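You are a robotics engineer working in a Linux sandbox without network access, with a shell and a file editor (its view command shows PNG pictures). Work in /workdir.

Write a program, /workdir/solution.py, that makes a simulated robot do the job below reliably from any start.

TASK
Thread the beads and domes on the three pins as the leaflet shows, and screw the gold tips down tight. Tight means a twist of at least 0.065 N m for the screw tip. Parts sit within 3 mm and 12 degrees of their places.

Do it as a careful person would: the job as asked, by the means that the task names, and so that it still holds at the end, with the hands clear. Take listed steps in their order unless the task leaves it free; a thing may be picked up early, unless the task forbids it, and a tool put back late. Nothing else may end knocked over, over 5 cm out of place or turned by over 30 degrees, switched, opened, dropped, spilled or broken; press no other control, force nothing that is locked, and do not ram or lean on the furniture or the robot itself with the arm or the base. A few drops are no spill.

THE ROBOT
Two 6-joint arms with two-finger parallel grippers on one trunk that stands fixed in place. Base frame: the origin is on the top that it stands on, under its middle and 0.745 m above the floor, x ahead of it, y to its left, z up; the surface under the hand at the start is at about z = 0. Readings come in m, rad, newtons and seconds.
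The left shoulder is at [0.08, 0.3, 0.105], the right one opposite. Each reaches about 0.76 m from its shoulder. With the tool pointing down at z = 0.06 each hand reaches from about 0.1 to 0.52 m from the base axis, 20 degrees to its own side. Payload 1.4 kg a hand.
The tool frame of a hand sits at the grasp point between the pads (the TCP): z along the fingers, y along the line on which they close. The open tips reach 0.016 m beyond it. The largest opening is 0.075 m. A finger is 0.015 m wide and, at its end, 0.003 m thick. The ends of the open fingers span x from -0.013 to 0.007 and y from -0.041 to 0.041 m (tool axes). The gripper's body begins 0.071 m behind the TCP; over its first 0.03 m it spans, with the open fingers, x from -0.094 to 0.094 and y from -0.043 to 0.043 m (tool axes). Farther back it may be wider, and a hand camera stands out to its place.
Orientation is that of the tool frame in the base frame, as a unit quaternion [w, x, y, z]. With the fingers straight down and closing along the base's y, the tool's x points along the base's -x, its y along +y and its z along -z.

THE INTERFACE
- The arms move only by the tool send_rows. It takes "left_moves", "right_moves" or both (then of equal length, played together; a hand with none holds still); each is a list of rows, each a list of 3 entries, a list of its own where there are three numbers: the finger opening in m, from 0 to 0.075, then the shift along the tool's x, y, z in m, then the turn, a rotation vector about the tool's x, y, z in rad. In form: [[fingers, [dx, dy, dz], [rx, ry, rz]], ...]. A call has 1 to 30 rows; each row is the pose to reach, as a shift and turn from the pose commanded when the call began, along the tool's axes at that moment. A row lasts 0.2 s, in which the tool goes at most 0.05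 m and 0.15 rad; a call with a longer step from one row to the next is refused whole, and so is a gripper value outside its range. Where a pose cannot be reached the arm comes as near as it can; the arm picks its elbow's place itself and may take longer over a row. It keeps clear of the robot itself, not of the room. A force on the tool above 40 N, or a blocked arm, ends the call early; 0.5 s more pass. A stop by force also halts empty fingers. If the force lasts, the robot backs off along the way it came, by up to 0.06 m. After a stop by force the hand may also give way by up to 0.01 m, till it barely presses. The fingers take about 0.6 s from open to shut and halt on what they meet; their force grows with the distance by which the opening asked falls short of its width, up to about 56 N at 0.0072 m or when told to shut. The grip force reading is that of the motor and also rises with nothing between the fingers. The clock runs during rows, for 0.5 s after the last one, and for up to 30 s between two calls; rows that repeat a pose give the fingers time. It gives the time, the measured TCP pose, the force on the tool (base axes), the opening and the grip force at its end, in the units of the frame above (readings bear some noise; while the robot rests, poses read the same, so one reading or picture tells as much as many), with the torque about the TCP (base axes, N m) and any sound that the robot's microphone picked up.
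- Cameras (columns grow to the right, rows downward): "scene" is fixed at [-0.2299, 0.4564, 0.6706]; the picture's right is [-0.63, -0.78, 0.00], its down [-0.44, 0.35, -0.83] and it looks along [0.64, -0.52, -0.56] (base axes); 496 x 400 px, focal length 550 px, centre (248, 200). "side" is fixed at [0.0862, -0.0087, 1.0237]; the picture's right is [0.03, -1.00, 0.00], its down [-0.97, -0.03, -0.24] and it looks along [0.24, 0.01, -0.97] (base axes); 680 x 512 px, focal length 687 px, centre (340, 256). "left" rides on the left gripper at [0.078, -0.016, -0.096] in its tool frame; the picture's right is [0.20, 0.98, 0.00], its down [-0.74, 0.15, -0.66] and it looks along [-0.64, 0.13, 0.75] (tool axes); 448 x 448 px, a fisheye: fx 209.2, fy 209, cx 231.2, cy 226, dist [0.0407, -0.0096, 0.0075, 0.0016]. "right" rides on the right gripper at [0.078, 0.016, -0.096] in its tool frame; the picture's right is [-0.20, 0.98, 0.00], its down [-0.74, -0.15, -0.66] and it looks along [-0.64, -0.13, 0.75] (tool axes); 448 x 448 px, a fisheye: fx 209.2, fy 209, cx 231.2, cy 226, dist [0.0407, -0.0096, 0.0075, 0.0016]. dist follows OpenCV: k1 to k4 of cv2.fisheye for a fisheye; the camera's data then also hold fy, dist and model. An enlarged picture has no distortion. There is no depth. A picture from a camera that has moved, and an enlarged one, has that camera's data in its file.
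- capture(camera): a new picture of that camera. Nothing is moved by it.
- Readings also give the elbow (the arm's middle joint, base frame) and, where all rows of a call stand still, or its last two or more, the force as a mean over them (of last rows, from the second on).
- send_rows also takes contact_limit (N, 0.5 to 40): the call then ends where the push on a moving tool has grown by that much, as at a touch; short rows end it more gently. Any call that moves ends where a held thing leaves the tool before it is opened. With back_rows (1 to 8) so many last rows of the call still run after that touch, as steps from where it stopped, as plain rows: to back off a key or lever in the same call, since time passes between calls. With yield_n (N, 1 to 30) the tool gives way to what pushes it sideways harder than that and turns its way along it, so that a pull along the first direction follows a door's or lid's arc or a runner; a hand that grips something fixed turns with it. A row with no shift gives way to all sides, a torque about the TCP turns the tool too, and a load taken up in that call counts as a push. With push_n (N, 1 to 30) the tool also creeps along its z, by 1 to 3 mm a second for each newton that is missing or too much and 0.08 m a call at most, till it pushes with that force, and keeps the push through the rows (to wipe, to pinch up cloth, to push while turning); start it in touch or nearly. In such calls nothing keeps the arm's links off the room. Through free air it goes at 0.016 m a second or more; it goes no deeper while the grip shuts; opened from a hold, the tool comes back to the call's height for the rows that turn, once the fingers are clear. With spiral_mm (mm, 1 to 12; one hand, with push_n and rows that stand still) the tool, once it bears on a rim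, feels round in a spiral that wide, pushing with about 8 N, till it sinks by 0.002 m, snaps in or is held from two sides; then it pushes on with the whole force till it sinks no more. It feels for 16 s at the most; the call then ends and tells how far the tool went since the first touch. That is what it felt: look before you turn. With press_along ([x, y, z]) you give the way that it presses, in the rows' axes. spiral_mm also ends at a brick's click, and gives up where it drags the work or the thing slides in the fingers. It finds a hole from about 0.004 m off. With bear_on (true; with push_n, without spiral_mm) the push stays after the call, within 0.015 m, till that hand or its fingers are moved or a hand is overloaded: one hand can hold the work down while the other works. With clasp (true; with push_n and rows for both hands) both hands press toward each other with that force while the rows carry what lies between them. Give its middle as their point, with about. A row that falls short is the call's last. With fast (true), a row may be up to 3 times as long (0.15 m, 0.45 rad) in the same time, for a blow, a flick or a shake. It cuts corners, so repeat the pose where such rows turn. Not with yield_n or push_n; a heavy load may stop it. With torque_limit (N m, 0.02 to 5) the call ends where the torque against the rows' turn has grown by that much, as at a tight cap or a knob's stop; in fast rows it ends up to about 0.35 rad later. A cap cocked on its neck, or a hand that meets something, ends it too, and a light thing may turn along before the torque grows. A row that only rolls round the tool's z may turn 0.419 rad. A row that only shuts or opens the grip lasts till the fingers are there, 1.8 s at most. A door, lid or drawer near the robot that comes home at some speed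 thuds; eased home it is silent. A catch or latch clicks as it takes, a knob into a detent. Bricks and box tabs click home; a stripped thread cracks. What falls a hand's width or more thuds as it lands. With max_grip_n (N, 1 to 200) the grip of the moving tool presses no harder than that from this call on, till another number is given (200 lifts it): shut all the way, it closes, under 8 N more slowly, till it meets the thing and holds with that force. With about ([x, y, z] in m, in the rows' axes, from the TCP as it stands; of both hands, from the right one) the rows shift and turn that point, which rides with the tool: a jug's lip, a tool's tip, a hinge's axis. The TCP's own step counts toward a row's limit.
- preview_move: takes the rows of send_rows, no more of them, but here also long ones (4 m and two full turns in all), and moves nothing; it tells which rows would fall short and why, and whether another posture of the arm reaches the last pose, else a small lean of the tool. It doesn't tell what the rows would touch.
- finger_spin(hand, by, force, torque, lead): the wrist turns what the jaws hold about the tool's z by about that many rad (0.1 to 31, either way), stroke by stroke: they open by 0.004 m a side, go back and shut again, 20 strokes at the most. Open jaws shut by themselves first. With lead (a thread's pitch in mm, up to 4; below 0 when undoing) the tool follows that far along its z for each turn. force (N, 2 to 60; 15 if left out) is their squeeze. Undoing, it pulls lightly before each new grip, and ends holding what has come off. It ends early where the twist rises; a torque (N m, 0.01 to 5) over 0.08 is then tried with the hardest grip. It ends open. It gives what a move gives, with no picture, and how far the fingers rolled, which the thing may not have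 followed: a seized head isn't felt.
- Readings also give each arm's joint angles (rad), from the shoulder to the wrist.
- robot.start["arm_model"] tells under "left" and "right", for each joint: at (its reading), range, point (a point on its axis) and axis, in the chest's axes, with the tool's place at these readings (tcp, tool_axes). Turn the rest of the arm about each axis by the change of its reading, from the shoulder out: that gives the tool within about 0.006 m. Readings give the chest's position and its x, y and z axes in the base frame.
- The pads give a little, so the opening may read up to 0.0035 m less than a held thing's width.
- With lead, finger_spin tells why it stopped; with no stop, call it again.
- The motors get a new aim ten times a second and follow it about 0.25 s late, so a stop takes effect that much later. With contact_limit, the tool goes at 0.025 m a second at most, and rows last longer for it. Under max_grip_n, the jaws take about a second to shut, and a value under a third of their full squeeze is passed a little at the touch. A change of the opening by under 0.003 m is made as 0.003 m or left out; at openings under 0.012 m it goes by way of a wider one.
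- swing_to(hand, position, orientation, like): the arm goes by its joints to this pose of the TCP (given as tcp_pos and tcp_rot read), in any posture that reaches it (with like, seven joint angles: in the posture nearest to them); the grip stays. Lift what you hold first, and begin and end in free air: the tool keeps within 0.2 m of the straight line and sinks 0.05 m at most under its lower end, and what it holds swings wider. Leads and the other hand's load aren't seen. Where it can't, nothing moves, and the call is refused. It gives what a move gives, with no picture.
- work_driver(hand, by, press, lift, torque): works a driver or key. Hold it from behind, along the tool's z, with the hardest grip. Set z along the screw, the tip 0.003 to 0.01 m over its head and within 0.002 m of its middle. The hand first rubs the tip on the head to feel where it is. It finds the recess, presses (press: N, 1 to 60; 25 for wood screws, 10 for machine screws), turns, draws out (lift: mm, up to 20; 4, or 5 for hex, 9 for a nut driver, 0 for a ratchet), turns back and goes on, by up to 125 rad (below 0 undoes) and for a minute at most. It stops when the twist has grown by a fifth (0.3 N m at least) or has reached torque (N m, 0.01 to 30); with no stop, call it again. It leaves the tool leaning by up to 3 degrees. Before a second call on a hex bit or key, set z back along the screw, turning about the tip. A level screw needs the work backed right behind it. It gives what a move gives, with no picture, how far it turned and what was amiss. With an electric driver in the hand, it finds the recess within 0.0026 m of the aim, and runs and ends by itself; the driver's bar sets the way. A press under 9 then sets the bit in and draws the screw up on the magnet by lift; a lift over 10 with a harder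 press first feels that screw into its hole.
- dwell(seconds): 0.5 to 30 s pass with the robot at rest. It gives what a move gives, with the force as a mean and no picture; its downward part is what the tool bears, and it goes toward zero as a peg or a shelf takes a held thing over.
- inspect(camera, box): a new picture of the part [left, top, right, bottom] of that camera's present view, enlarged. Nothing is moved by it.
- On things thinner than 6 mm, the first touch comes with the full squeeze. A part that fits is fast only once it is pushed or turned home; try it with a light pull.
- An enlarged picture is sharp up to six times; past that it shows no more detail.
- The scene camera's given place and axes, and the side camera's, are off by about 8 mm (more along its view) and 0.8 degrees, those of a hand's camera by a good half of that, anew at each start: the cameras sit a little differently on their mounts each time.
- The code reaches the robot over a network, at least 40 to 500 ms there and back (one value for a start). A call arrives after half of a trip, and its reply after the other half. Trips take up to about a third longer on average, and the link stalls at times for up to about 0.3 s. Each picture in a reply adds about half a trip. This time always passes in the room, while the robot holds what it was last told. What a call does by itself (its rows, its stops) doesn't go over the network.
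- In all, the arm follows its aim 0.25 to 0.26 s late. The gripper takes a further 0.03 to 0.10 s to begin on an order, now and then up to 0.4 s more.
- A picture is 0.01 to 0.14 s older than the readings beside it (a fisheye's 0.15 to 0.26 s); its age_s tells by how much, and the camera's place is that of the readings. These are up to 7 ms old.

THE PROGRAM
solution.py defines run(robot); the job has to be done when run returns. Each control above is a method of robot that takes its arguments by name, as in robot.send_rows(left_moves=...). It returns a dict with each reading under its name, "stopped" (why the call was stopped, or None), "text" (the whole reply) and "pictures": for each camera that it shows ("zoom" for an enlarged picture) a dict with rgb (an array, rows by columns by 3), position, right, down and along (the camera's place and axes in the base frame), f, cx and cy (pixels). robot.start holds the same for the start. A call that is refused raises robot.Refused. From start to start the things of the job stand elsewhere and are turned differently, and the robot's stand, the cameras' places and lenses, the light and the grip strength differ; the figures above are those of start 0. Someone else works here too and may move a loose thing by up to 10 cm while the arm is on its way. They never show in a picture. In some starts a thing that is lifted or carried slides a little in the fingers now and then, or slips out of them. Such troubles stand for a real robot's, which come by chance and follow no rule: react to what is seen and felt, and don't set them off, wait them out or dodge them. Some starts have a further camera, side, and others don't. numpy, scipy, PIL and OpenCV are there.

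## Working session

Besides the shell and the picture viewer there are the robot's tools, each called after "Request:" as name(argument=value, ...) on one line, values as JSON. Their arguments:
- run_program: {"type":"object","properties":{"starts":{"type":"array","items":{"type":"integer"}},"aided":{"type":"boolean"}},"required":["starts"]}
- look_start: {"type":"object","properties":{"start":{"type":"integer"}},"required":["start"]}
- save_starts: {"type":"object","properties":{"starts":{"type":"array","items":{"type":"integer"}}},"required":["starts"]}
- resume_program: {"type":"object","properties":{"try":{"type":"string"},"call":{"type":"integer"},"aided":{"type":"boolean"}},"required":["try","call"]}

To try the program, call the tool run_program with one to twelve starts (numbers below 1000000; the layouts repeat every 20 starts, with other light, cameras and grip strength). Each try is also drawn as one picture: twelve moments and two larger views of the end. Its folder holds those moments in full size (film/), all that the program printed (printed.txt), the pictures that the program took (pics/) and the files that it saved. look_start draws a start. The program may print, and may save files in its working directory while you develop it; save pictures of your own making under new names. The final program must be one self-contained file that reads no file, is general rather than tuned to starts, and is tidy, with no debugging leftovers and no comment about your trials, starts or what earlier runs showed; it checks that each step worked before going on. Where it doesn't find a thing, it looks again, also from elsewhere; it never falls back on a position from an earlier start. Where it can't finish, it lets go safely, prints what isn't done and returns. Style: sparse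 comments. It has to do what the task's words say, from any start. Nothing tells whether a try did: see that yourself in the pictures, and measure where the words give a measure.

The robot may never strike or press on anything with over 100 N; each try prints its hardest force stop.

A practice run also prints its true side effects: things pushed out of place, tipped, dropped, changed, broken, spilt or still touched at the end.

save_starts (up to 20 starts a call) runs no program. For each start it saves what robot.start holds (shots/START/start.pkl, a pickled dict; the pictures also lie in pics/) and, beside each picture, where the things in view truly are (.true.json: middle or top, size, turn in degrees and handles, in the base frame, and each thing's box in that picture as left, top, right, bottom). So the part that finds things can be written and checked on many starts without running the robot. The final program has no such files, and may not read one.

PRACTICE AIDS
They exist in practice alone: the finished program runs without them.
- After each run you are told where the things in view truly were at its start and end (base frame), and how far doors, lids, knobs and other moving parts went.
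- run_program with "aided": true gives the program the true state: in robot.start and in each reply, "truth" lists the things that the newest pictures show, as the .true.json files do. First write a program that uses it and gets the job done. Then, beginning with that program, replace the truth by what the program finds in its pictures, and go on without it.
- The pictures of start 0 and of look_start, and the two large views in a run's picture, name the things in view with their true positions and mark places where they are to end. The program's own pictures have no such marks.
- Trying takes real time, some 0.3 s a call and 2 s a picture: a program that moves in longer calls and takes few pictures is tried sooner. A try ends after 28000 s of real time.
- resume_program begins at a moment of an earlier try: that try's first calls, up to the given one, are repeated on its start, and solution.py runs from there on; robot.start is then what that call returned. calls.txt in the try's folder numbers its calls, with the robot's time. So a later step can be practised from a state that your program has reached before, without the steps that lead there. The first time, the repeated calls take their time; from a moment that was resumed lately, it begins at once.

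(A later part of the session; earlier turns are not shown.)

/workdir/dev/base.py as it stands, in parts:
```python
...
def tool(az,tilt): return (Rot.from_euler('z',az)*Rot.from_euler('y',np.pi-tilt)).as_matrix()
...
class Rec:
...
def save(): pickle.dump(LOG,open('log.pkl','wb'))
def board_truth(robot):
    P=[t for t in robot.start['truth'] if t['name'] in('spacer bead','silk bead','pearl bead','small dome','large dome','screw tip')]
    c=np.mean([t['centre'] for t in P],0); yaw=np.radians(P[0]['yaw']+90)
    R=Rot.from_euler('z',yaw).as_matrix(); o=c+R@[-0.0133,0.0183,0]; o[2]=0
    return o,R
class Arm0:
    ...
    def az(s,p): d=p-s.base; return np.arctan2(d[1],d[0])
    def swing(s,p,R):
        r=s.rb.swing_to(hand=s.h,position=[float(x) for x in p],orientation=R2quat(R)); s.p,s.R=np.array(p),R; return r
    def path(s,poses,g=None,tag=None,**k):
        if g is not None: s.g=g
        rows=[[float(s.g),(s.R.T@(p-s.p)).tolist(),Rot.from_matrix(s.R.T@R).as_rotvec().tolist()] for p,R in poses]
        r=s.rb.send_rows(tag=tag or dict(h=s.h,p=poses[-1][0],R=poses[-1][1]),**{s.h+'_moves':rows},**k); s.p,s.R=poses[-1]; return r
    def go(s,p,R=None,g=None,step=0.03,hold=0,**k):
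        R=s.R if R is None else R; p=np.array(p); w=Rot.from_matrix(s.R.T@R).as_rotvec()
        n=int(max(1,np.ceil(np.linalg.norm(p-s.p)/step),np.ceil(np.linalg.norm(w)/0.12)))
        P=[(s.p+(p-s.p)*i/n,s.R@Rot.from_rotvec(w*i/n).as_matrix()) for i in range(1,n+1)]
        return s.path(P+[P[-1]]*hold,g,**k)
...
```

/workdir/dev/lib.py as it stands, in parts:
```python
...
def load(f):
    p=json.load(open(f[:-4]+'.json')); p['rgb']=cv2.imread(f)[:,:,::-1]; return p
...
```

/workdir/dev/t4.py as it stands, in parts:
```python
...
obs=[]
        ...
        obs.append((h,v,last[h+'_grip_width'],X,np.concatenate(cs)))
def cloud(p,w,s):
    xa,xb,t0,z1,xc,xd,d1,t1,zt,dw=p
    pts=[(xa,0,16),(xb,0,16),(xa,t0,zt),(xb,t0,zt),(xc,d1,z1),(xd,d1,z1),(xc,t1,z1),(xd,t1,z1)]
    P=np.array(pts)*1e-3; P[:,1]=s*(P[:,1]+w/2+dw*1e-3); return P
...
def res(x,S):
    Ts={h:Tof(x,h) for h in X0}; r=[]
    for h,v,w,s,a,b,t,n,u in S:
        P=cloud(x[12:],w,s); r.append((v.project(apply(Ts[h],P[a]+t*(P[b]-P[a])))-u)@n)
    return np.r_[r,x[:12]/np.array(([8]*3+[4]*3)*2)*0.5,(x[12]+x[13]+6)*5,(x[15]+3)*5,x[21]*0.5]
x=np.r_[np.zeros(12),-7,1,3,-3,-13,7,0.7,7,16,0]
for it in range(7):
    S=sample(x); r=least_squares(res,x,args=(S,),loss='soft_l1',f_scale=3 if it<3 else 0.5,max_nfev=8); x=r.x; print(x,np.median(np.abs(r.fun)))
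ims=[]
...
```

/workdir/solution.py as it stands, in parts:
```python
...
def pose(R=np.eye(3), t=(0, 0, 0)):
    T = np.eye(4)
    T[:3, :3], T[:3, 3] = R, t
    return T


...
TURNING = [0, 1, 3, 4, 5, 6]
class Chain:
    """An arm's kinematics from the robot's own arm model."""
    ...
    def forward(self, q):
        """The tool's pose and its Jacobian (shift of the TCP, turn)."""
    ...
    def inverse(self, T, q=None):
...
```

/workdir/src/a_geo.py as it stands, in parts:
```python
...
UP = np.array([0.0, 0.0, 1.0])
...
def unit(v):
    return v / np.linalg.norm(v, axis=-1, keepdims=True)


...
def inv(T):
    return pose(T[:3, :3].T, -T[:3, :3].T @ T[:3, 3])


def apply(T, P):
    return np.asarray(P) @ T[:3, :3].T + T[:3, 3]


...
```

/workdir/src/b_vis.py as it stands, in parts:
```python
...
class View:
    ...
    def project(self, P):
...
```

View /workdir/viz/a.png

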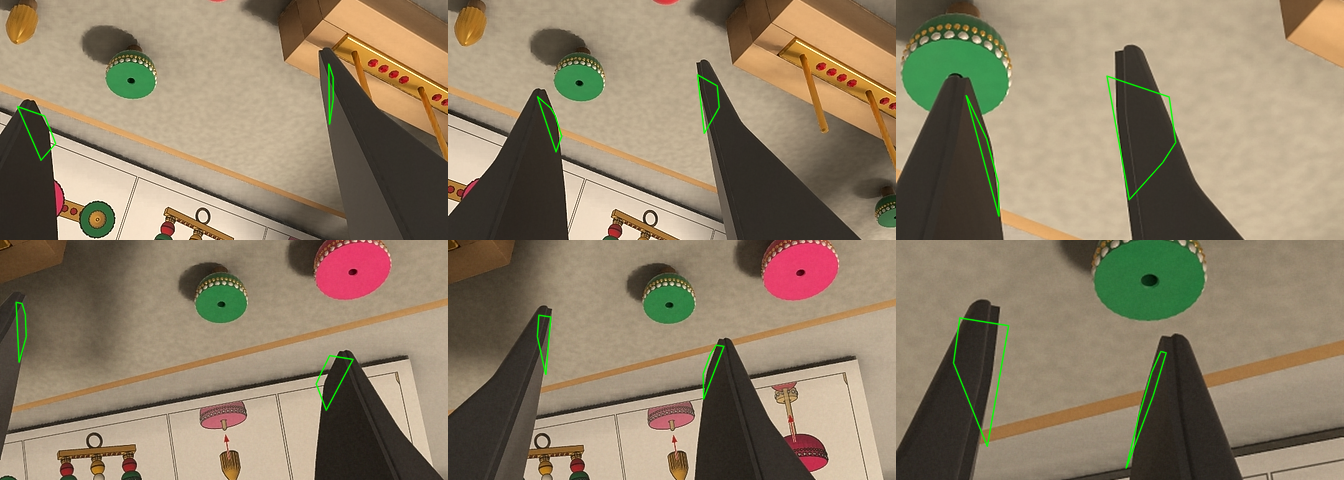

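```bash
cd /workdir; cat > dev/t5.py <<'E'
exec(open('/workdir/dev/t4.py').read().split('def cloud')[0].replace('print(h','(h'))
F={'tip':[(0,-1,30,160),(0,1,325,108),(1,-1,94,149),(1,1,255,120),(2,-1,132,141),(2,1,212,127),(3,-1,64,135),(3,1,233,105)],
'far':[(0,-1,48,190),(1,-1,109,178),(2,-1,147,172),(3,-1,96,208),(0,1,319,136)],
'knee':[(0,1,381,174),(1,1,294,183),(2,1,242,190),(3,1,299,243),(5,1,201,261),(5,-1,75,270)],
'pad':[(3,1,220,111),(2,1,206,130),(1,1,249,123),(0,1,320,110)],
'Ltip':[(6,1,345,170),(7,1,277,158),(7,-1,97,125),(8,1,233,150),(8,-1,146,134),(9,1,282,154),(9,-1,88,120)],
'Lfar':[(6,1,325,203),(7,1,260,190),(8,1,218,181),(9,1,246,226)]}
for k,o in F.items():
    def r(x):
        return np.concatenate([obs[i][1].project(apply(inv(obs[i][3]),np.array([x[0],s*(x[1]+obs[i][2]*500)+x[3],x[2]])*1e-3))-(u,v) for i,s,u,v in o]+[[x[3]*0.01]])
    q=least_squares(r,[0,0,10,0]); print(k,q.x,q.fun)
E
python3 dev/t5.py
```

```text
tip [ 7.88  1.41 18.4  -5.02] [-0.71 -0.16 -0.93 -0.73 -1.31 -0.93 -0.56 -0.55  0.93 -0.04 -0.46  0.05  0.48  0.53  0.94  0.57 -0.05]
far [-2.93  0.23 18.59 -5.3 ] [ 0.16 -0.27 -0.23  1.02  0.23  0.57 -0.7  -4.33  1.3   7.66 -0.05]
knee [ 10.87   6.37 -12.5   -4.04] [ 0.96 -5.69 -0.04 -1.   -1.76  0.57 -3.19 -0.52  2.43 -3.82  1.18  7.44 -0.04]
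pad [ 9.08 -5.03 15.68 -0.  ] [ 0.4   0.59 -0.74 -0.15 -0.05 -0.87 -0.08 -0.24 -0.  ]
Ltip [ 9.55  1.87  8.66 -3.38] [ 0.26 -1.34  0.45 -0.93  0.21  0.79  0.65 -0.45 -1.89  0.09 -0.42  0.05  0.58  0.74 -0.03]
Lfar [ 0.04 -3.4   7.01 -0.01] [ 0.53 -2.46 -0.32 -0.09 -0.75  2.02  0.25  0.21 -0.  ]
```

```bash
cd /workdir; python3 - <<'E'
s=open('dev/t4.py').read()
s=s.replace("x=np.r_[np.zeros(12),-7,1,3,-3,-13,7,0.7,7,16,0]","x=np.r_[0,0,0,5,-3.4,-7.3,0,0,0,3.4,-5,2.4,-5,5,2.5,-10,-16,8,0.5,6,16,0]").replace("(x[12]+x[13]+6)*5,(x[15]+3)*5,x[21]*0.5","(x[12]+x[13])*5,(x[15]+8)*5,x[21]*2,(x[20]-16)*2").replace("print(h","(h").replace("(([8]*3+[4]*3)*2)*0.5","(([8]*3+[5]*3)*2)*3").replace("3 if it<3","2 if it<3")
open('dev/t4.py','w').write(s)
E
rm viz/a.png; python3 dev/t4.py
```

```text
[ -0.53   0.06   0.58   3.62  -3.67  -8.34   0.26   0.15  -0.19   1.69  -5.25   1.86  -4.67   6.3    2.74  -7.67 -21.56   7.09  -0.09   6.95  16.74   0.1 ] 0.4935984923460488
[  1.22  -0.58   4.38   4.64  -3.67  -9.36  -6.41   0.61   1.77   2.61  -5.2    0.98  -5.29   5.77   2.91  -8.01 -27.11   5.51   0.35   7.57  16.98  -0.11] 0.28972767151499224
[  0.6   -0.42   5.05   4.74  -3.65  -9.47  -5.79   0.26   2.21   2.67  -5.22   0.97  -5.67   5.71   2.96  -8.   -27.62   5.32   0.51   7.63  17.01  -0.15] 0.31091066027162395
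[ -0.3   -0.24   4.32   4.59  -3.62  -9.32  -3.14   0.08   2.02   2.53  -5.26   1.15  -5.69   5.7    3.01  -8.   -27.46   5.52   0.54   7.58  16.94  -0.14] 0.2894641329187441
[ -0.28  -0.27   4.51   4.61  -3.63  -9.34  -3.51   0.05   1.56   2.57  -5.25   1.08  -5.69   5.7    3.01  -8.   -27.46   5.49   0.53   7.59  16.91  -0.15] 0.29168897458570836
[ -0.27  -0.29   4.51   4.61  -3.63  -9.34  -3.48   0.07   1.58   2.57  -5.25   1.08  -5.69   5.7    3.01  -8.   -27.46   5.5    0.53   7.59  16.91  -0.15] 0.28721438675940597
[ -0.27  -0.29   4.5    4.61  -3.63  -9.34  -3.48   0.07   1.57   2.57  -5.25   1.08  -5.69   5.7    3.01  -8.   -27.46   5.5    0.53   7.59  16.91  -0.15] 0.2870827050102305
```

View /workdir/viz/a.png

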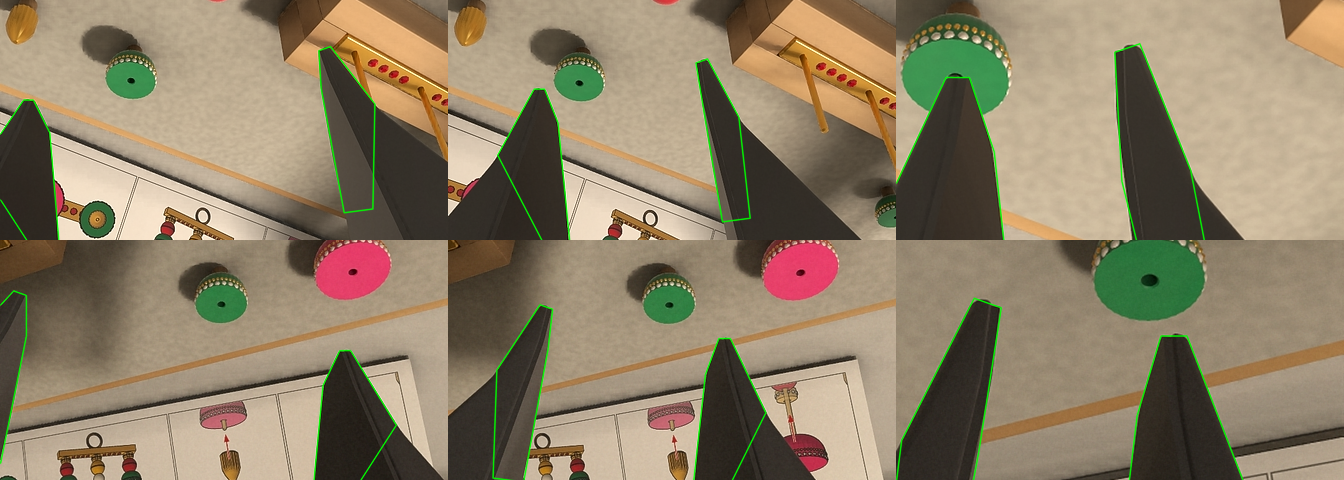

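```bash
cd /workdir; cat > dev/e4.py <<'E'
def run(robot):
    rb=Rec(robot); o,Rb=board_truth(robot); h='right'
    A=Arm0(rb,h); C=Chain(robot.start,h); home=A.p+[-0.05,0,0.1]
    A.swing(home,tool(0,np.radians(25)))
    p=o+[0,0,0.19]; A.go(p,tool(A.az(p),np.radians(25)),hold=3)
    q0=C.inverse(pose(A.R,A.p)); rng=np.random.default_rng(0)
    def play(Q,name):
        Ts=[C.forward(q)[0] for q in Q]; A.path([(T[:3,3],T[:3,:3]) for T in Ts],tag=dict(q=Q[-1],name=name))
    back=np.array([-0.03,-0.06,-0.06,0.06,-0.04,-0.04])
    amp=np.array([0.02,0.04,-0.04,0.035,0.025,0.02])
    for name in ('one','five','fifteen','dither','dither2','hum'):
        for i in range(8):
            q=q0+rng.normal(size=6)*0.003
            if name in('one','five','fifteen'):
                n=dict(one=1,five=5,fifteen=15)[name]
                Q=[q+back/2]+[q+back]*3+[q+back*(1-k/n) for k in range(1,n+1)]+[q]*2
            elif name=='dither': Q=[q+amp*(-1)**k*(1-k/16) for k in range(17)]+[q]
            elif name=='dither2': Q=[q+amp*(-1)**(k//2)*(1-0.6*k/24) for k in range(24)]+[q]*2
            else: Q=[q+amp*(-1)**k*(1-0.6*k/26) for k in range(27)]+[q]*2
            play(Q,name)
    for j in (0,1,2,3,4):
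        play([q0+amp*(-1)**k*(1-k/16) for k in range(17)]+[q0],'reset')
        for a in (6,10,14,18,22,26,30,34,38,42):
            for s in (1,1,-1,-1):
                qm=np.array(rb.last[h+'_joint angles'])[TURNING]; q=q0.copy(); q[j]=qm[j]; d=np.zeros(6); d[j]=s*a*1e-3*(0.6 if j in (0,4) else 1)
                play([q+d,q],('pulse',j,a*s))
    save()
E
cat src/[a-c]_*.py dev/base.py dev/e4.py > solution.py
```

```text
(no output)
```

Request:
run_program(starts=[6], aided=true)

```text
start 6: the program ran to its end; ended at 426 s after 255 calls; force stops 0; side effects: none; picture: runs/007_start6/film.png
truly, at the start (base frame, m): spacer bead middle [0.224, 0.137, 0.023], turned -89.0 degrees; silk bead middle [0.284, 0.138, 0.028], turned -89.0 degrees; small dome middle [0.354, 0.148, 0.027], turned -89.0 degrees; spacer bead middle [0.223, 0.182, 0.023], turned -89.0 degrees; silk bead middle [0.283, 0.183, 0.028], turned -89.0 degrees; small dome middle [0.356, -0.102, 0.027], turned -89.0 degrees; spacer bead middle [0.223, 0.227, 0.023], turned -89.0 degrees; silk bead middle [0.287, -0.137, 0.028], turned -89.0 degrees; pearl bead middle [0.287, -0.182, 0.026], turned -89.0 degrees; silk bead middle [0.286, -0.092, 0.028], turned -89.0 degrees; spacer bead middle [0.226, -0.093, 0.023], turned -89.0 degrees; large dome middle [0.353, 0.213, 0.028], turned -89.0 degrees; screw tip middle [0.357, -0.162, 0.03], turned -89.0 degrees; screw tip middle [0.357, -0.207, 0.03], turned -89.0 degrees; screw tip middle [0.227, -0.183, 0.03], turned -89.0 degrees; orange t-shirt middle [0.293, 0.462, 0.032], its own corners (two of the hem, then the upper outer ends) [[0.214, 0.457, 0.001], [0.286, 0.466, 0.001], [0.343, 0.364, 0.001], [0.238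, 0.538, 0.001]], the middle of its top edge [0.377, 0.44, 0.005], 20% lying open
truly, at the end (base frame, m): spacer bead middle [0.224, 0.137, 0.023], turned -89.0 degrees; silk bead middle [0.284, 0.138, 0.028], turned -89.0 degrees; small dome middle [0.354, 0.148, 0.027], turned -89.0 degrees; spacer bead middle [0.223, 0.182, 0.023], turned -89.0 degrees; silk bead middle [0.283, 0.183, 0.028], turned -89.0 degrees; small dome middle [0.356, -0.102, 0.027], turned -89.0 degrees; spacer bead middle [0.223, 0.227, 0.023], turned -89.0 degrees; silk bead middle [0.287, -0.137, 0.028], turned -89.0 degrees; pearl bead middle [0.287, -0.182, 0.026], turned -89.0 degrees; silk bead middle [0.286, -0.092, 0.028], turned -89.0 degrees; spacer bead middle [0.226, -0.093, 0.023], turned -89.0 degrees; large dome middle [0.353, 0.213, 0.028], turned -89.0 degrees; screw tip middle [0.357, -0.162, 0.03], turned -89.0 degrees; screw tip middle [0.357, -0.207, 0.03], turned -89.0 degrees; screw tip middle [0.227, -0.183, 0.03], turned -89.0 degrees; lumba bar middle [0.275, 0.022, 0.076], turned -89.0 degrees
```

```bash
cd /workdir; cat > dev/t6.py <<'E'
exec(open('/workdir/dev/lib.py').read())
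np.set_printoptions(precision=1,suppress=True,linewidth=220,floatmode='fixed')
L=pickle.load(open(sys.argv[1]+'/log.pkl','rb')); C=Chain(L[0][2],'right'); D={}; prev=None
for n,k,r,tag in L:
    if n!='send_rows' or 'name' not in tag: continue
    p=np.array(r['right_tcp_pos']); T,J=C.forward(tag['q']); qm=np.array(r['right_joint angles'])[TURNING]
    u=unit(np.r_[T[:2,3]-[0.06,-0.3],0]); B=np.array([u,np.cross(UP,u),UP])
    if isinstance(tag['name'],str): D.setdefault(tag['name'],[]).append(np.r_[B@(p-T[:3,3]),qm-tag['q']]*1e3)
    else:
        _,j,a=tag['name']; D.setdefault((j,abs(a)),[]).append((p-prev)@J[:3,j]/(J[:3,j]@J[:3,j])*1e3)
    prev=p
for k,v in D.items():
    v=np.array(v)
    print(k,*((v.mean(0),v.std(0)) if v.ndim>1 else (v,)))
E
python3 dev/t6.py runs/007_start6
```

```text
one [ -3.1  -0.6   7.0  -3.8 -12.1 -10.9  15.4  -8.9  -8.0] [0.4 0.8 1.4 2.7 3.2 9.1 6.6 2.8 2.0]
five [ -3.0  -0.2   8.0  -3.0 -16.7  -8.3  11.9  -8.4  -6.3] [0.6 0.5 1.4 1.5 1.7 6.0 4.0 2.4 2.2]
fifteen [ -2.4  -0.6   8.0  -3.8 -13.1 -12.2  13.6  -8.6  -7.7] [0.4 0.5 1.5 2.0 3.7 3.0 2.4 1.9 2.1]
dither [-0.5  0.2 -1.4  1.1  4.0 -0.5  2.2  1.7  1.5] [0.6 0.5 1.4 0.9 1.8 3.8 2.9 1.4 2.2]
dither2 [-0.9  0.0 -2.3  0.8  1.8  5.9 -1.1  0.9  1.2] [0.4 0.4 1.0 1.0 1.4 2.5 2.0 1.5 0.5]
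hum [-0.8  0.0 -2.5  1.6  4.1  3.5  1.4  2.7  1.9] [0.8 0.3 1.1 1.1 3.8 2.2 1.5 2.2 1.2]
reset [-0.3  0.5 -3.1  2.4  8.3  0.9  2.5  2.8  3.1] [0.5 0.6 1.6 1.7 2.4 3.9 1.3 0.5 1.2]
(0, 6) [1.1 1.8 0.0 0.0]
(0, 10) [ 0.1  0.8  0.0 -0.8]
(0, 14) [ 0.4 -0.4 -0.7 -0.6]
(0, 18) [ 0.8 -0.6 -1.1 -0.6]
(0, 22) [-0.1  0.1 -2.1  0.2]
(0, 26) [ 0.9  0.9 -1.5 -1.6]
(0, 30) [ 1.5  1.4 -2.8  0.6]
(0, 34) [ 3.2 -0.9 -6.5 -4.2]
(0, 38) [ 2.9  1.3 -5.5 -3.9]
(0, 42) [ 4.7  4.6 -5.9 -2.4]
(1, 6) [ 0.3  0.4 -0.3 -0.0]
(1, 10) [ 0.3 -0.1 -0.2 -0.0]
(1, 14) [ 0.7 -0.0 -0.2 -0.7]
(1, 18) [ 0.3  0.0 -0.3  0.0]
(1, 22) [ 0.3 -0.0 -0.3  0.0]
(1, 26) [ 0.3  0.6 -0.3  0.0]
(1, 30) [ 3.1  3.8 -0.2  0.2]
(1, 34) [ 3.1  0.3 -0.6  0.0]
(1, 38) [ 4.0  5.2 -4.2 -5.3]
(1, 42) [ 6.6  7.6 -3.5 -2.7]
(2, 6) [ 0.2  0.6 -0.6 -0.1]
(2, 10) [ 0.6 -0.0 -0.3 -0.0]
(2, 14) [ 0.9  0.0 -0.6  0.1]
(2, 18) [ 0.2 -0.0 -0.2  0.0]
(2, 22) [ 3.3  3.9 -0.0 -0.1]
(2, 26) [ 6.4  0.6 -0.7 -0.1]
(2, 30) [ 8.9  0.7 -0.5 -0.0]
(2, 34) [15.1 15.4  0.7  0.9]
(2, 38) [15.2  1.4 -6.3 -5.9]
(2, 42) [17.2 12.8 -1.4 -9.2]
(3, 6) [-0.1 -0.0 -0.2  0.2]
(3, 10) [ 0.1  0.0 -0.1 -0.2]
(3, 14) [ 0.0 -0.0  0.1  0.0]
(3, 18) [ 0.1  0.3 -0.1  0.0]
(3, 22) [ 1.1  1.1 -1.5  0.2]
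(3, 26) [ 0.5 -0.3 -4.5 -4.5]
(3, 30) [ 2.0 -0.1 -7.2 -4.9]
(3, 34) [ 2.5  3.6 -3.5 -2.5]
(3, 38) [ 6.7  7.3 -8.2 -2.8]
(3, 42) [ 7.2 10.5 -7.4 -3.9]
(4, 6) [-0.8  0.8 -0.8  0.0]
(4, 10) [0.0 0.0 0.8 0.0]
(4, 14) [ 0.3  0.0  0.0 -3.0]
(4, 18) [ 2.2  1.3 -1.3  0.5]
(4, 22) [ 0.8 -2.2  1.7 -0.8]
(4, 26) [ 1.3  2.2  0.8 -0.8]
(4, 30) [ 3.7 -1.7 -0.8  0.8]
(4, 34) [ 2.2  0.8 -2.2  0.8]
(4, 38) [ 4.7  2.2  0.0 -0.8]
(4, 42) [ 2.5  6.7 -5.3 -2.2]
```

```bash
cd /workdir; ls -la . src dev runs; cat src/a_geo.py src/b_vis.py src/c_kin.py
```

```text
.:
total 60
drwxr-xr-x  9 agent agent  4096 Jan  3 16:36 .
drwxr-xr-x 22 root  root   4096 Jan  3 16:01 ..
drwxr-xr-x  2 agent agent  4096 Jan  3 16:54 dev
drwxr-xr-x  2 agent agent  4096 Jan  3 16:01 pics
drwxr-xr-x  8 agent agent  4096 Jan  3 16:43 runs
drwxr-xr-x 22 agent agent  4096 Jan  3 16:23 shots
-rw-r--r--  1 agent agent 20531 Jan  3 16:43 solution.py
drwxr-xr-x  2 agent agent  4096 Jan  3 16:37 src
drwxr-xr-x  3 agent agent  4096 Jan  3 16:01 start0
drwxr-xr-x  2 agent agent  4096 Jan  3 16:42 viz

dev:
total 80
drwxr-xr-x 2 agent agent 4096 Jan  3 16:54 .
drwxr-xr-x 9 agent agent 4096 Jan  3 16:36 ..
-rw-r--r-- 1 agent agent  572 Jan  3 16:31 an1.py
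-rw-r--r-- 1 agent agent 2960 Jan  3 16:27 base.py
-rw-r--r-- 1 agent agent 1321 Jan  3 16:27 e1.py
-rw-r--r-- 1 agent agent 1370 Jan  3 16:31 e2.py
-rw-r--r-- 1 agent agent 1168 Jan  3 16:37 e3.py
-rw-r--r-- 1 agent agent 1528 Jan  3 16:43 e4.py
-rw-r--r-- 1 agent agent 1787 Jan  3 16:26 kin.py
-rw-r--r-- 1 agent agent  747 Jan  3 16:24 lay.py
-rw-r--r-- 1 agent agent 1693 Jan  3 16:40 lib.py
-rw-r--r-- 1 agent agent  992 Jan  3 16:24 mont.py
-rw-r--r-- 1 agent agent 1216 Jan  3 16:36 t1.py
-rw-r--r-- 1 agent agent 2707 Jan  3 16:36 t2.py
-rw-r--r-- 1 agent agent 1389 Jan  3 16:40 t3.py
-rw-r--r-- 1 agent agent 2863 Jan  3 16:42 t4.py
-rw-r--r-- 1 agent agent  882 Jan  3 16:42 t5.py
-rw-r--r-- 1 agent agent  800 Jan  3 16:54 t6.py
-rw-r--r-- 1 agent agent  566 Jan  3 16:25 tile.py
-rw-r--r-- 1 agent agent 2377 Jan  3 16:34 tri.py

runs:
total 32
drwxr-xr-x 8 agent agent 4096 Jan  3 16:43 .
drwxr-xr-x 9 agent agent 4096 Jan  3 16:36 ..
drwxr-xr-x 3 agent agent 4096 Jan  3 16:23 002_start1
drwxr-xr-x 4 agent agent 4096 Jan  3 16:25 003_start0
drwxr-xr-x 4 agent agent 4096 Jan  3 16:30 004_start0
drwxr-xr-x 4 agent agent 4096 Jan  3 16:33 005_start6
drwxr-xr-x 4 agent agent 4096 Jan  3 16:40 006_start6
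drwxr-xr-x 4 agent agent 4096 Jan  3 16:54 007_start6

src:
total 28
drwxr-xr-x 2 agent agent  4096 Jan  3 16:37 .
drwxr-xr-x 9 agent agent  4096 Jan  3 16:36 ..
-rw-r--r-- 1 agent agent  2489 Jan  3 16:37 a_geo.py
-rw-r--r-- 1 agent agent 11670 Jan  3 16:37 b_vis.py
-rw-r--r-- 1 agent agent  1884 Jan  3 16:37 c_kin.py
import cv2
import numpy as np
from scipy.spatial.transform import Rotation as Rot

MM = 1e-3
UP = np.array([0.0, 0.0, 1.0])

# ---------------------------------------------------------------- the kit
# Kit frame: origin on the table under the middle pin, x away from the robot, y along the bar.
FELT, POST_TOP, BAR_TOP = 10 * MM, 19 * MM, 45.6 * MM
TRAY = np.array([[-100, -270], [150, -270], [150, 270], [-100, 270]]) * MM
TRAY_RIM, TRAY_TOP = 7 * MM, 9.5 * MM
STAND = np.array([22, 70, 44.5]) * MM
PIN_R = 1.5 * MM
PINS = {'left': np.array([0, 45, 94.6]) * MM, 'right': np.array([0, -45, 94.6]) * MM,
        'middle': np.array([0, 0, 135.6]) * MM}
GEMS = [np.array([0, s * y, 45.6]) * MM for s in (-1, 1) for y in (12, 19, 26, 33)]
POSTS = [(kind, np.array([x * MM, y * MM, POST_TOP])) for kind, x, y in (
    ('spacer', -50, 115), ('spacer', -50, 160), ('spacer', -50, 205), ('spacer', -50, -115),
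    ('red', 10, 115), ('red', 10, 160), ('red', 10, -115), ('yellow', 10, -160), ('pearl', 10, -205),
    ('green', 80, 125), ('green', 80, -125), ('pink', 80, 190),
    ('tip', 80, -185), ('tip', 80, -230), ('tip', -50, -205))]


def _ball(r, h):
    z = h / 2 * np.sin(np.linspace(-np.pi / 2, np.pi / 2, 15))
    return np.c_[np.sqrt(r * r - z * z), z + h / 2]


def _bowl(r, h, depth):
    a = np.linspace(0.17, np.pi / 2, 10)
    return np.r_[np.c_[r * np.sin(a), depth * (1 - np.cos(a) / np.cos(a[0]))], [[r, h]]]


# Outlines as (radius, height over the part's foot).
SHAPES = {k: np.array(v, float) * MM for k, v in dict(
    spacer=[(5, 0), (6, 1), (6, 7), (5, 8)], red=_ball(9, 17.4), yellow=_ball(9, 17.4), pearl=_ball(7, 13.4),
    green=_bowl(12.5, 16, 12), pink=_bowl(16.5, 19, 15),
    tip=[(6.3, 0), (6.4, 10), (5.5, 14), (3.5, 18.5), (0.8, 22)]).items()}
HOLE_R = 2.0 * MM


# ---------------------------------------------------------------- geometry
def unit(v):
    return v / np.linalg.norm(v, axis=-1, keepdims=True)


def rot(w):
    return cv2.Rodrigues(np.asarray(w, float))[0]


def rotvec(R):
    return Rot.from_matrix(R).as_rotvec()


def pose(R=np.eye(3), t=(0, 0, 0)):
    T = np.eye(4)
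    T[:3, :3], T[:3, 3] = R, t
    return T


def inv(T):
    return pose(T[:3, :3].T, -T[:3, :3].T @ T[:3, 3])


def apply(T, P):
    return np.asarray(P) @ T[:3, :3].T + T[:3, 3]


def rings(outline, n=48):
    a = np.linspace(0, 2 * np.pi, n, endpoint=False)
    return np.array([np.c_[r * np.cos(a), r * np.sin(a), np.full(n, z)] for r, z in outline]).reshape(-1, 3)


# ---------------------------------------------------------------- pictures
class View:
    """One picture: its lens, the camera pose as read, and colour layers."""

    def __init__(self, pic):
        self.f, self.c = pic['f'], np.array([pic['cx'], pic['cy']]) - 0.5
        self.fy = pic.get('fy', self.f)
        self.dist = pic.get('dist') if pic.get('model') == 'fisheye' else None
        axes = np.array([pic['right'], pic['down'], pic['along']], float).T
        self.read = pose(Rot.from_matrix(axes).as_matrix(), pic['position'])
        self.rgb = np.asarray(pic['rgb'], np.float32)
        self.size = np.array(self.rgb.shape[1::-1])

    def project(self, P):
        P = np.asarray(P, float)
        r = np.hypot(P[..., 0], P[..., 1]) + 1e-12
        if self.dist is None:
            k = 1 / np.maximum(P[..., 2], 1e-4)
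        else:
            k = self._bend(np.arctan2(r, P[..., 2])) / r
        return self.c + P[..., :2] * k[..., None] * [self.f, self.fy]

    def _bend(self, a):
        k, a2 = self.dist, np.minimum(a * a, 2.0)
        return a * (1 + a2 * (k[0] + a2 * (k[1] + a2 * (k[2] + a2 * k[3]))))

    def ray(self, uv):
        m = (np.asarray(uv, float) - self.c) / [self.f, self.fy]
        r = np.linalg.norm(m, axis=-1, keepdims=True) + 1e-12
        if self.dist is None:
            return unit(np.concatenate([m, np.ones_like(r)], -1))
        a = np.linspace(0, 1.8, 400)
        a = np.interp(r, self._bend(a), a)
        return np.concatenate([m / r * np.sin(a), np.cos(a)], -1)

    def shows(self, uv, margin=3):
        ok = np.all((uv > margin) & (uv < self.size - 1 - margin), axis=-1)
        if self.dist is not None:
            ok &= np.linalg.norm(uv - self.c, axis=-1) < 1.1 * self.f - margin
        return ok

    def colours(self, uv):
        m = np.asarray(uv, np.float32).reshape(-1, uv.shape[-2], 2)
        out = cv2.remap(self.rgb, m, None, cv2.INTER_LINEAR, borderMode=cv2.BORDER_REPLICATE)
        return out.reshape(uv.shape[:-1] + (3,))


def chroma(rgb):
    v = np.log(rgb + 12)
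    return np.stack([v[..., 0] - v[..., 1], v[..., 1] - v[..., 2]], -1)


def vivid(rgb, grey):
    """How far a colour lies from that of the felt, whatever the shade."""
    return np.linalg.norm(chroma(rgb) - grey, axis=-1)


class Edges:
    """Points on a model's edges, with their outward normals in the picture."""

    def __init__(self, view, T):
        self.view, self.T, self.items = view, T, []

    def line(self, a, b, inside, gap, name):
        a, b = np.array(a, float), np.array(b, float)
        s = np.linspace(0.02, 0.98, 200)[:, None]
        P = a + s * (b - a)
        uv = self.view.project(apply(self.T, P))
        run = np.cumsum(np.r_[0, np.linalg.norm(np.diff(uv, axis=0), axis=1)] * self.view.shows(uv))
        P = P[np.unique(np.floor(run / gap), return_index=True)[1][1:]]
        uv, ahead, within = (self.view.project(apply(self.T, P + 1e-4 * d)) for d in (0, unit(b - a), np.array(inside)))
        n = unit((ahead - uv)[:, ::-1] * [1, -1])
        self.items.append((P, n * -np.sign(np.sum(n * (within - uv), 1))[:, None], name))

    def hull(self, cloud, gap, name, keep=None):
        """The silhouette of a convex cloud of points."""
        Q = apply(self.T, cloud)
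        uv = self.view.project(Q)
        if Q[:, 2].min() < 0.02 or not self.view.shows(uv).any():
            return
        i = cv2.convexHull(uv.astype(np.float32), returnPoints=False)[:, 0]
        j = np.roll(i, -1)
        side = np.linalg.norm(uv[j] - uv[i], axis=1) + 1e-9
        run = np.r_[0, np.cumsum(side)]
        at = np.linspace(0, run[-1], max(8, int(run[-1] / gap)), endpoint=False)
        k = np.searchsorted(run, at, 'right') - 1
        P = cloud[i[k]] + ((at - run[k]) / side[k])[:, None] * (cloud[j[k]] - cloud[i[k]])
        n = ((uv[j] - uv[i]) / side[:, None])[k][:, ::-1] * [1, -1]
        n *= np.sign(np.sum(n * (uv[i[k]] - uv[i].mean(0)), 1))[:, None]
        ok = np.ones(len(P), bool) if keep is None else keep(P)
        self.items.append((P[ok], n[ok], name))

    def arrays(self):
        if not self.items:
            return np.zeros((0, 3)), np.zeros((0, 2)), np.zeros(0, str)
        return (np.concatenate([P for P, _, _ in self.items]), np.concatenate([n for _, n, _ in self.items]),
                np.array([name for P, _, name in self.items for _ in P], str))


def hidden(eye, P, solids):
    """Which points lie behind the stand or behind upright round things (foot, radius, height)."""
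    d = eye - P
    lo, hi = np.array([-STAND[0], -STAND[1], 0]) + 0.4 * MM, STAND - 0.4 * MM
    a, b = (lo - P) / (d + 1e-12), (hi - P) / (d + 1e-12)
    out = np.maximum(np.minimum(a, b).max(1), 0) < np.minimum(np.maximum(a, b).min(1), 1)
    flat = np.sum(d[:, :2] ** 2, 1) + 1e-12
    for foot, r, h in solids:
        q = foot - P
        t = np.sum(q[:, :2] * d[:, :2], 1) / flat
        miss = np.sum((q[:, :2] - t[:, None] * d[:, :2]) ** 2, 1)
        half = np.sqrt(np.maximum((r + MM) ** 2 - miss, 0) / flat)
        z = P[:, 2, None] + d[:, 2, None] * np.c_[t - half, t + half] - foot[2]
        own = (np.hypot(q[:, 0], q[:, 1]) < r + MM) & (np.abs(q[:, 2] + h / 2) < h / 2 + MM)
        out |= (half > 0) & (t > 0) & (t < 1) & (z.max(1) > -MM) & (z.min(1) < h + MM) & ~own
    return out


CLOUDS = {kind: rings(outline) for kind, outline in SHAPES.items()}
GEM_CLOUD = rings([(2.2 * MM, 0), (1.2 * MM, 1.0 * MM)], 12)


def solid(kind, foot):
    return foot, SHAPES[kind][:, 0].max(), SHAPES[kind][:, 1].max()


def kit_edges(view, T, parts, bare):
    """Edges of tray, stand, pins and parts. parts: (kind, foot); bare: the height from which each pin shows."""
    e, eye = Edges(view, T), inv(T)[:3, 3]
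    gap = 3 if view.dist is not None else 5
    inner = TRAY - np.sign(TRAY - TRAY.mean(0)) * TRAY_RIM
    for i in range(4):
        a, b = (np.r_[inner[k], FELT] for k in (i - 1, i))
        out = np.cross(unit(b - a), UP)
        e.line(a, b, out, 2 * gap, 'rim')
        if (eye - a) @ out < 0:
            e.line(np.r_[TRAY[i - 1], TRAY_TOP], np.r_[TRAY[i], TRAY_TOP], -out, 2 * gap, 'tray')
    corner = np.array([[-1, -1], [1, -1], [1, 1], [-1, 1]]) * STAND[:2]
    outs = [np.cross(unit(np.r_[corner[i] - corner[i - 1], 0]), UP) for i in range(4)]
    faces = [(eye - np.r_[corner[i], 0]) @ outs[i] > 0 for i in range(4)]
    for i in range(4):
        z = FELT if faces[i] else STAND[2]
        e.line(np.r_[corner[i - 1], z], np.r_[corner[i], z], UP if faces[i] else -outs[i], gap,
               'foot' if faces[i] else 'stand')
        if faces[i] != faces[(i + 1) % 4]:
            along = np.r_[corner[i - 1 if faces[i] else (i + 1) % 4] - corner[i], 0]
            e.line(np.r_[corner[i], FELT], np.r_[corner[i], STAND[2]], unit(along), gap, 'corner')
    for name, top in PINS.items():
        side = unit(np.cross(eye - top, UP))
        if top[2] - bare[name] > 3 * MM:
            for s in (side, -side):
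                e.line(np.r_[top[:2], bare[name] + MM] + PIN_R * s, top - MM * UP + PIN_R * s, -s, gap, 'pin')
    for gem in GEMS:
        e.hull(GEM_CLOUD + gem, gap, 'gem')
    for kind, foot in parts:
        if kind not in ('pearl', 'spacer'):
            e.hull(CLOUDS[kind] + foot, gap, kind, lambda P: P[:, 2] > foot[2] + 4 * MM)
    P, n, names = e.arrays()
    ok = view.shows(view.project(apply(T, P))) & (apply(T, P)[:, 2] > 0.02)
    ok &= ~hidden(eye, P, [solid(*p) for p in parts])
    return P[ok], n[ok], names[ok]


def strips(view, uv, n, reach):
    """Colours across each edge, from inside to outside, in half-pixel steps."""
    s = np.arange(-reach, reach + 0.25, 0.5)
    line = uv[:, None] + s[:, None] * n[:, None]
    t = (n[:, ::-1] * [1, -1])[:, None]
    return s, sum(view.colours(line + k * t) for k in (-1, 0, 1)) / 3


def contrast(rgb, grey, names, w=3):
    """How well each place along the strips looks like the model's edge."""
    v = vivid(rgb, grey)
    gem = names == 'gem'
    v[gem] = chroma(rgb[gem])[..., 0]
    v = np.sqrt(np.maximum(v, 0) + 0.1)
    out = np.zeros_like(v)
    out[:, w:-w] = v[:, :-2 * w] - v[:, 2 * w:]
    return out


def crossing(s, rgb, k, w=4):
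    """Where the colour is half way between those on both sides of index k."""
    k = np.clip(k, w, len(s) - 1 - w)
    win = rgb[np.arange(len(k))[:, None], k[:, None] + np.arange(-w, w + 1)]
    d = win[:, 0] - win[:, -1]
    a = np.clip(np.einsum('nkc,nc->nk', win - win[:, -1:], d) / (np.sum(d * d, 1)[:, None] + 1e-6), 0, 1)
    return s[k] + (a.sum(1) - 0.5 - w) * 0.5, np.linalg.norm(d, axis=1)


def jacobian(view, T, P, n, pivot):
    """Change along the normals for a turn about pivot and a shift, both in the model's axes."""
    Q = apply(T, P)
    base = view.project(Q)
    g = np.stack([np.sum((view.project(Q + 1e-5 * T[:3, i]) - base) * n, 1) for i in range(3)], 1) / 1e-5
    return np.c_[np.cross(P - pivot, g), g]


def nudge(T, x, pivot):
    R = rot(x[:3])
    return T @ pose(R, pivot - R @ pivot + x[3:])


def offset(T0, T, pivot):
    D = inv(T0) @ T
    return np.r_[rotvec(D[:3, :3]), apply(D, pivot) - pivot]


def slide(view, T, edges, grey, reach):
    """Turn the camera by up to reach pixels so that the model's edges lie best on the picture's."""
    P, n, names = edges(T)
    if len(P) < 10:
        return T
    step = max(1, int(reach / 14))
    v = np.sqrt(vivid(cv2.GaussianBlur(view.rgb, (0, 0), 0.6 * step), grey) + 0.1).astype(np.float32)
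    uv, g = view.project(apply(T, P)), np.arange(-reach, reach + 1, step)
    shifts = np.stack(np.meshgrid(g, g), -1).reshape(-1, 2)
    inner, outer = (cv2.remap(v, (uv + shifts[:, None] + k * (0.8 + 0.7 * step) * n).astype(np.float32), None,
                              cv2.INTER_LINEAR, borderMode=cv2.BORDER_REPLICATE) for k in (-1, 1))
    best = shifts[np.argmax(np.clip(inner - outer, -0.15, 0.15).mean(1))]
    a, b = view.ray(uv), view.ray(uv + best)
    return pose(Rot.align_vectors(b, a)[0].as_matrix()) @ T


class Fit:
    """A model's pose in the camera, fitted to the picture's edges from a first guess."""

    def __init__(self, view, T, edges, grey, pivot, sigma, reaches, prior=None, score=contrast, floor=0.035):
        prior = T if prior is None else prior
        self.T, self.share, self.count, self.cov = T, 0.0, 0, np.diag(np.square(sigma))
        for reach in reaches:
            P, n, names = edges(self.T)
            if len(P) < 8:
                return
            s, rgb = strips(view, view.project(apply(self.T, P)), n, reach + 3)
            c = score(rgb, grey, names)
            peak = np.where((c >= np.roll(c, 1, 1)) & (c > np.roll(c, -1, 1)) & (c > floor), np.minimum(c, 6 * floor) + 0.1 * c, 0)
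            J, x0, x = jacobian(view, self.T, P, n, pivot), offset(prior, self.T, pivot), np.zeros(6)
            for width in np.geomspace(reach, max(0.7, reach / 3), 5):
                near = peak * np.exp(-0.5 * ((s - (J @ x)[:, None]) / width) ** 2)
                k = near.argmax(1)
                at, jump = crossing(s, rgb, k)
                seen = (near.max(1) > 0) & (np.abs(at - s[k]) < 1.5)
                for _ in range(2):
                    w = seen * np.minimum(jump / 25, 1) / (1 + ((at - J @ x) / (0.7 * width)) ** 2) ** 2
                    H = J.T @ (J * w[:, None]) + np.diag(1 / np.square(sigma))
                    x = np.linalg.solve(H, J.T @ (w * at) - x0 / np.square(sigma))
            self.T, self.cov = nudge(self.T, x, pivot), np.linalg.inv(H)
            self.P, self.n, self.names, self.miss = P, n, names, at - J @ x
            self.hit = seen & (np.abs(self.miss) < 1.0)
            self.share, self.count = self.hit.mean(), int(self.hit.sum())


# ---------------------------------------------------------------- the arms
TURNING = [0, 1, 3, 4, 5, 6]


class Chain:
    """An arm's kinematics from the robot's own arm model."""

    def __init__(self, start, hand):
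        m = start['arm_model'][hand]
        chest = pose(np.array(start['chest axes']).T, start['chest position'])
        self.at, self.range = np.array(m['at'])[TURNING], np.array(m['range'])[TURNING]
        self.points = apply(chest, np.array(m['point'])[TURNING])
        self.axes = unit(np.array(m['axis'])[TURNING] @ chest[:3, :3].T)
        self.tool = chest @ pose(Rot.from_matrix(np.array(m['tool_axes']).T).as_matrix(), m['tcp'])

    def forward(self, q):
        """The tool's pose and its Jacobian (shift of the TCP, turn)."""
        T, axes, points = np.eye(4), [], []
        for a, p, d in zip(self.axes, self.points, q - self.at):
            axes.append(T[:3, :3] @ a)
            points.append(apply(T, p))
            R = rot(a * d)
            T = T @ pose(R, p - R @ p)
        T = T @ self.tool
        return T, np.r_[np.cross(axes, T[:3, 3] - np.array(points)).T, np.array(axes).T]

    def inverse(self, T, q=None):
        q = np.array(self.at if q is None else q, float)
        for _ in range(60):
            now, J = self.forward(q)
            e = np.r_[T[:3, 3] - now[:3, 3], rotvec(T[:3, :3] @ now[:3, :3].T)]
            if np.abs(e).max() < 1e-7:
                break
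            d = np.linalg.solve(J.T @ J + 1e-7 * np.eye(6), J.T @ e)
            q += d * min(1, 0.3 / np.abs(d).max())
        return q

    def slack(self, T, q=None):
        """How far the joints stay from their ends at this pose; negative out of reach."""
        q = self.inverse(T, q)
        if np.linalg.norm(self.forward(q)[0] - T) > 1e-3:
            return -1.0
        return min((q - self.range[:, 0]).min(), (self.range[:, 1] - q).min())
```

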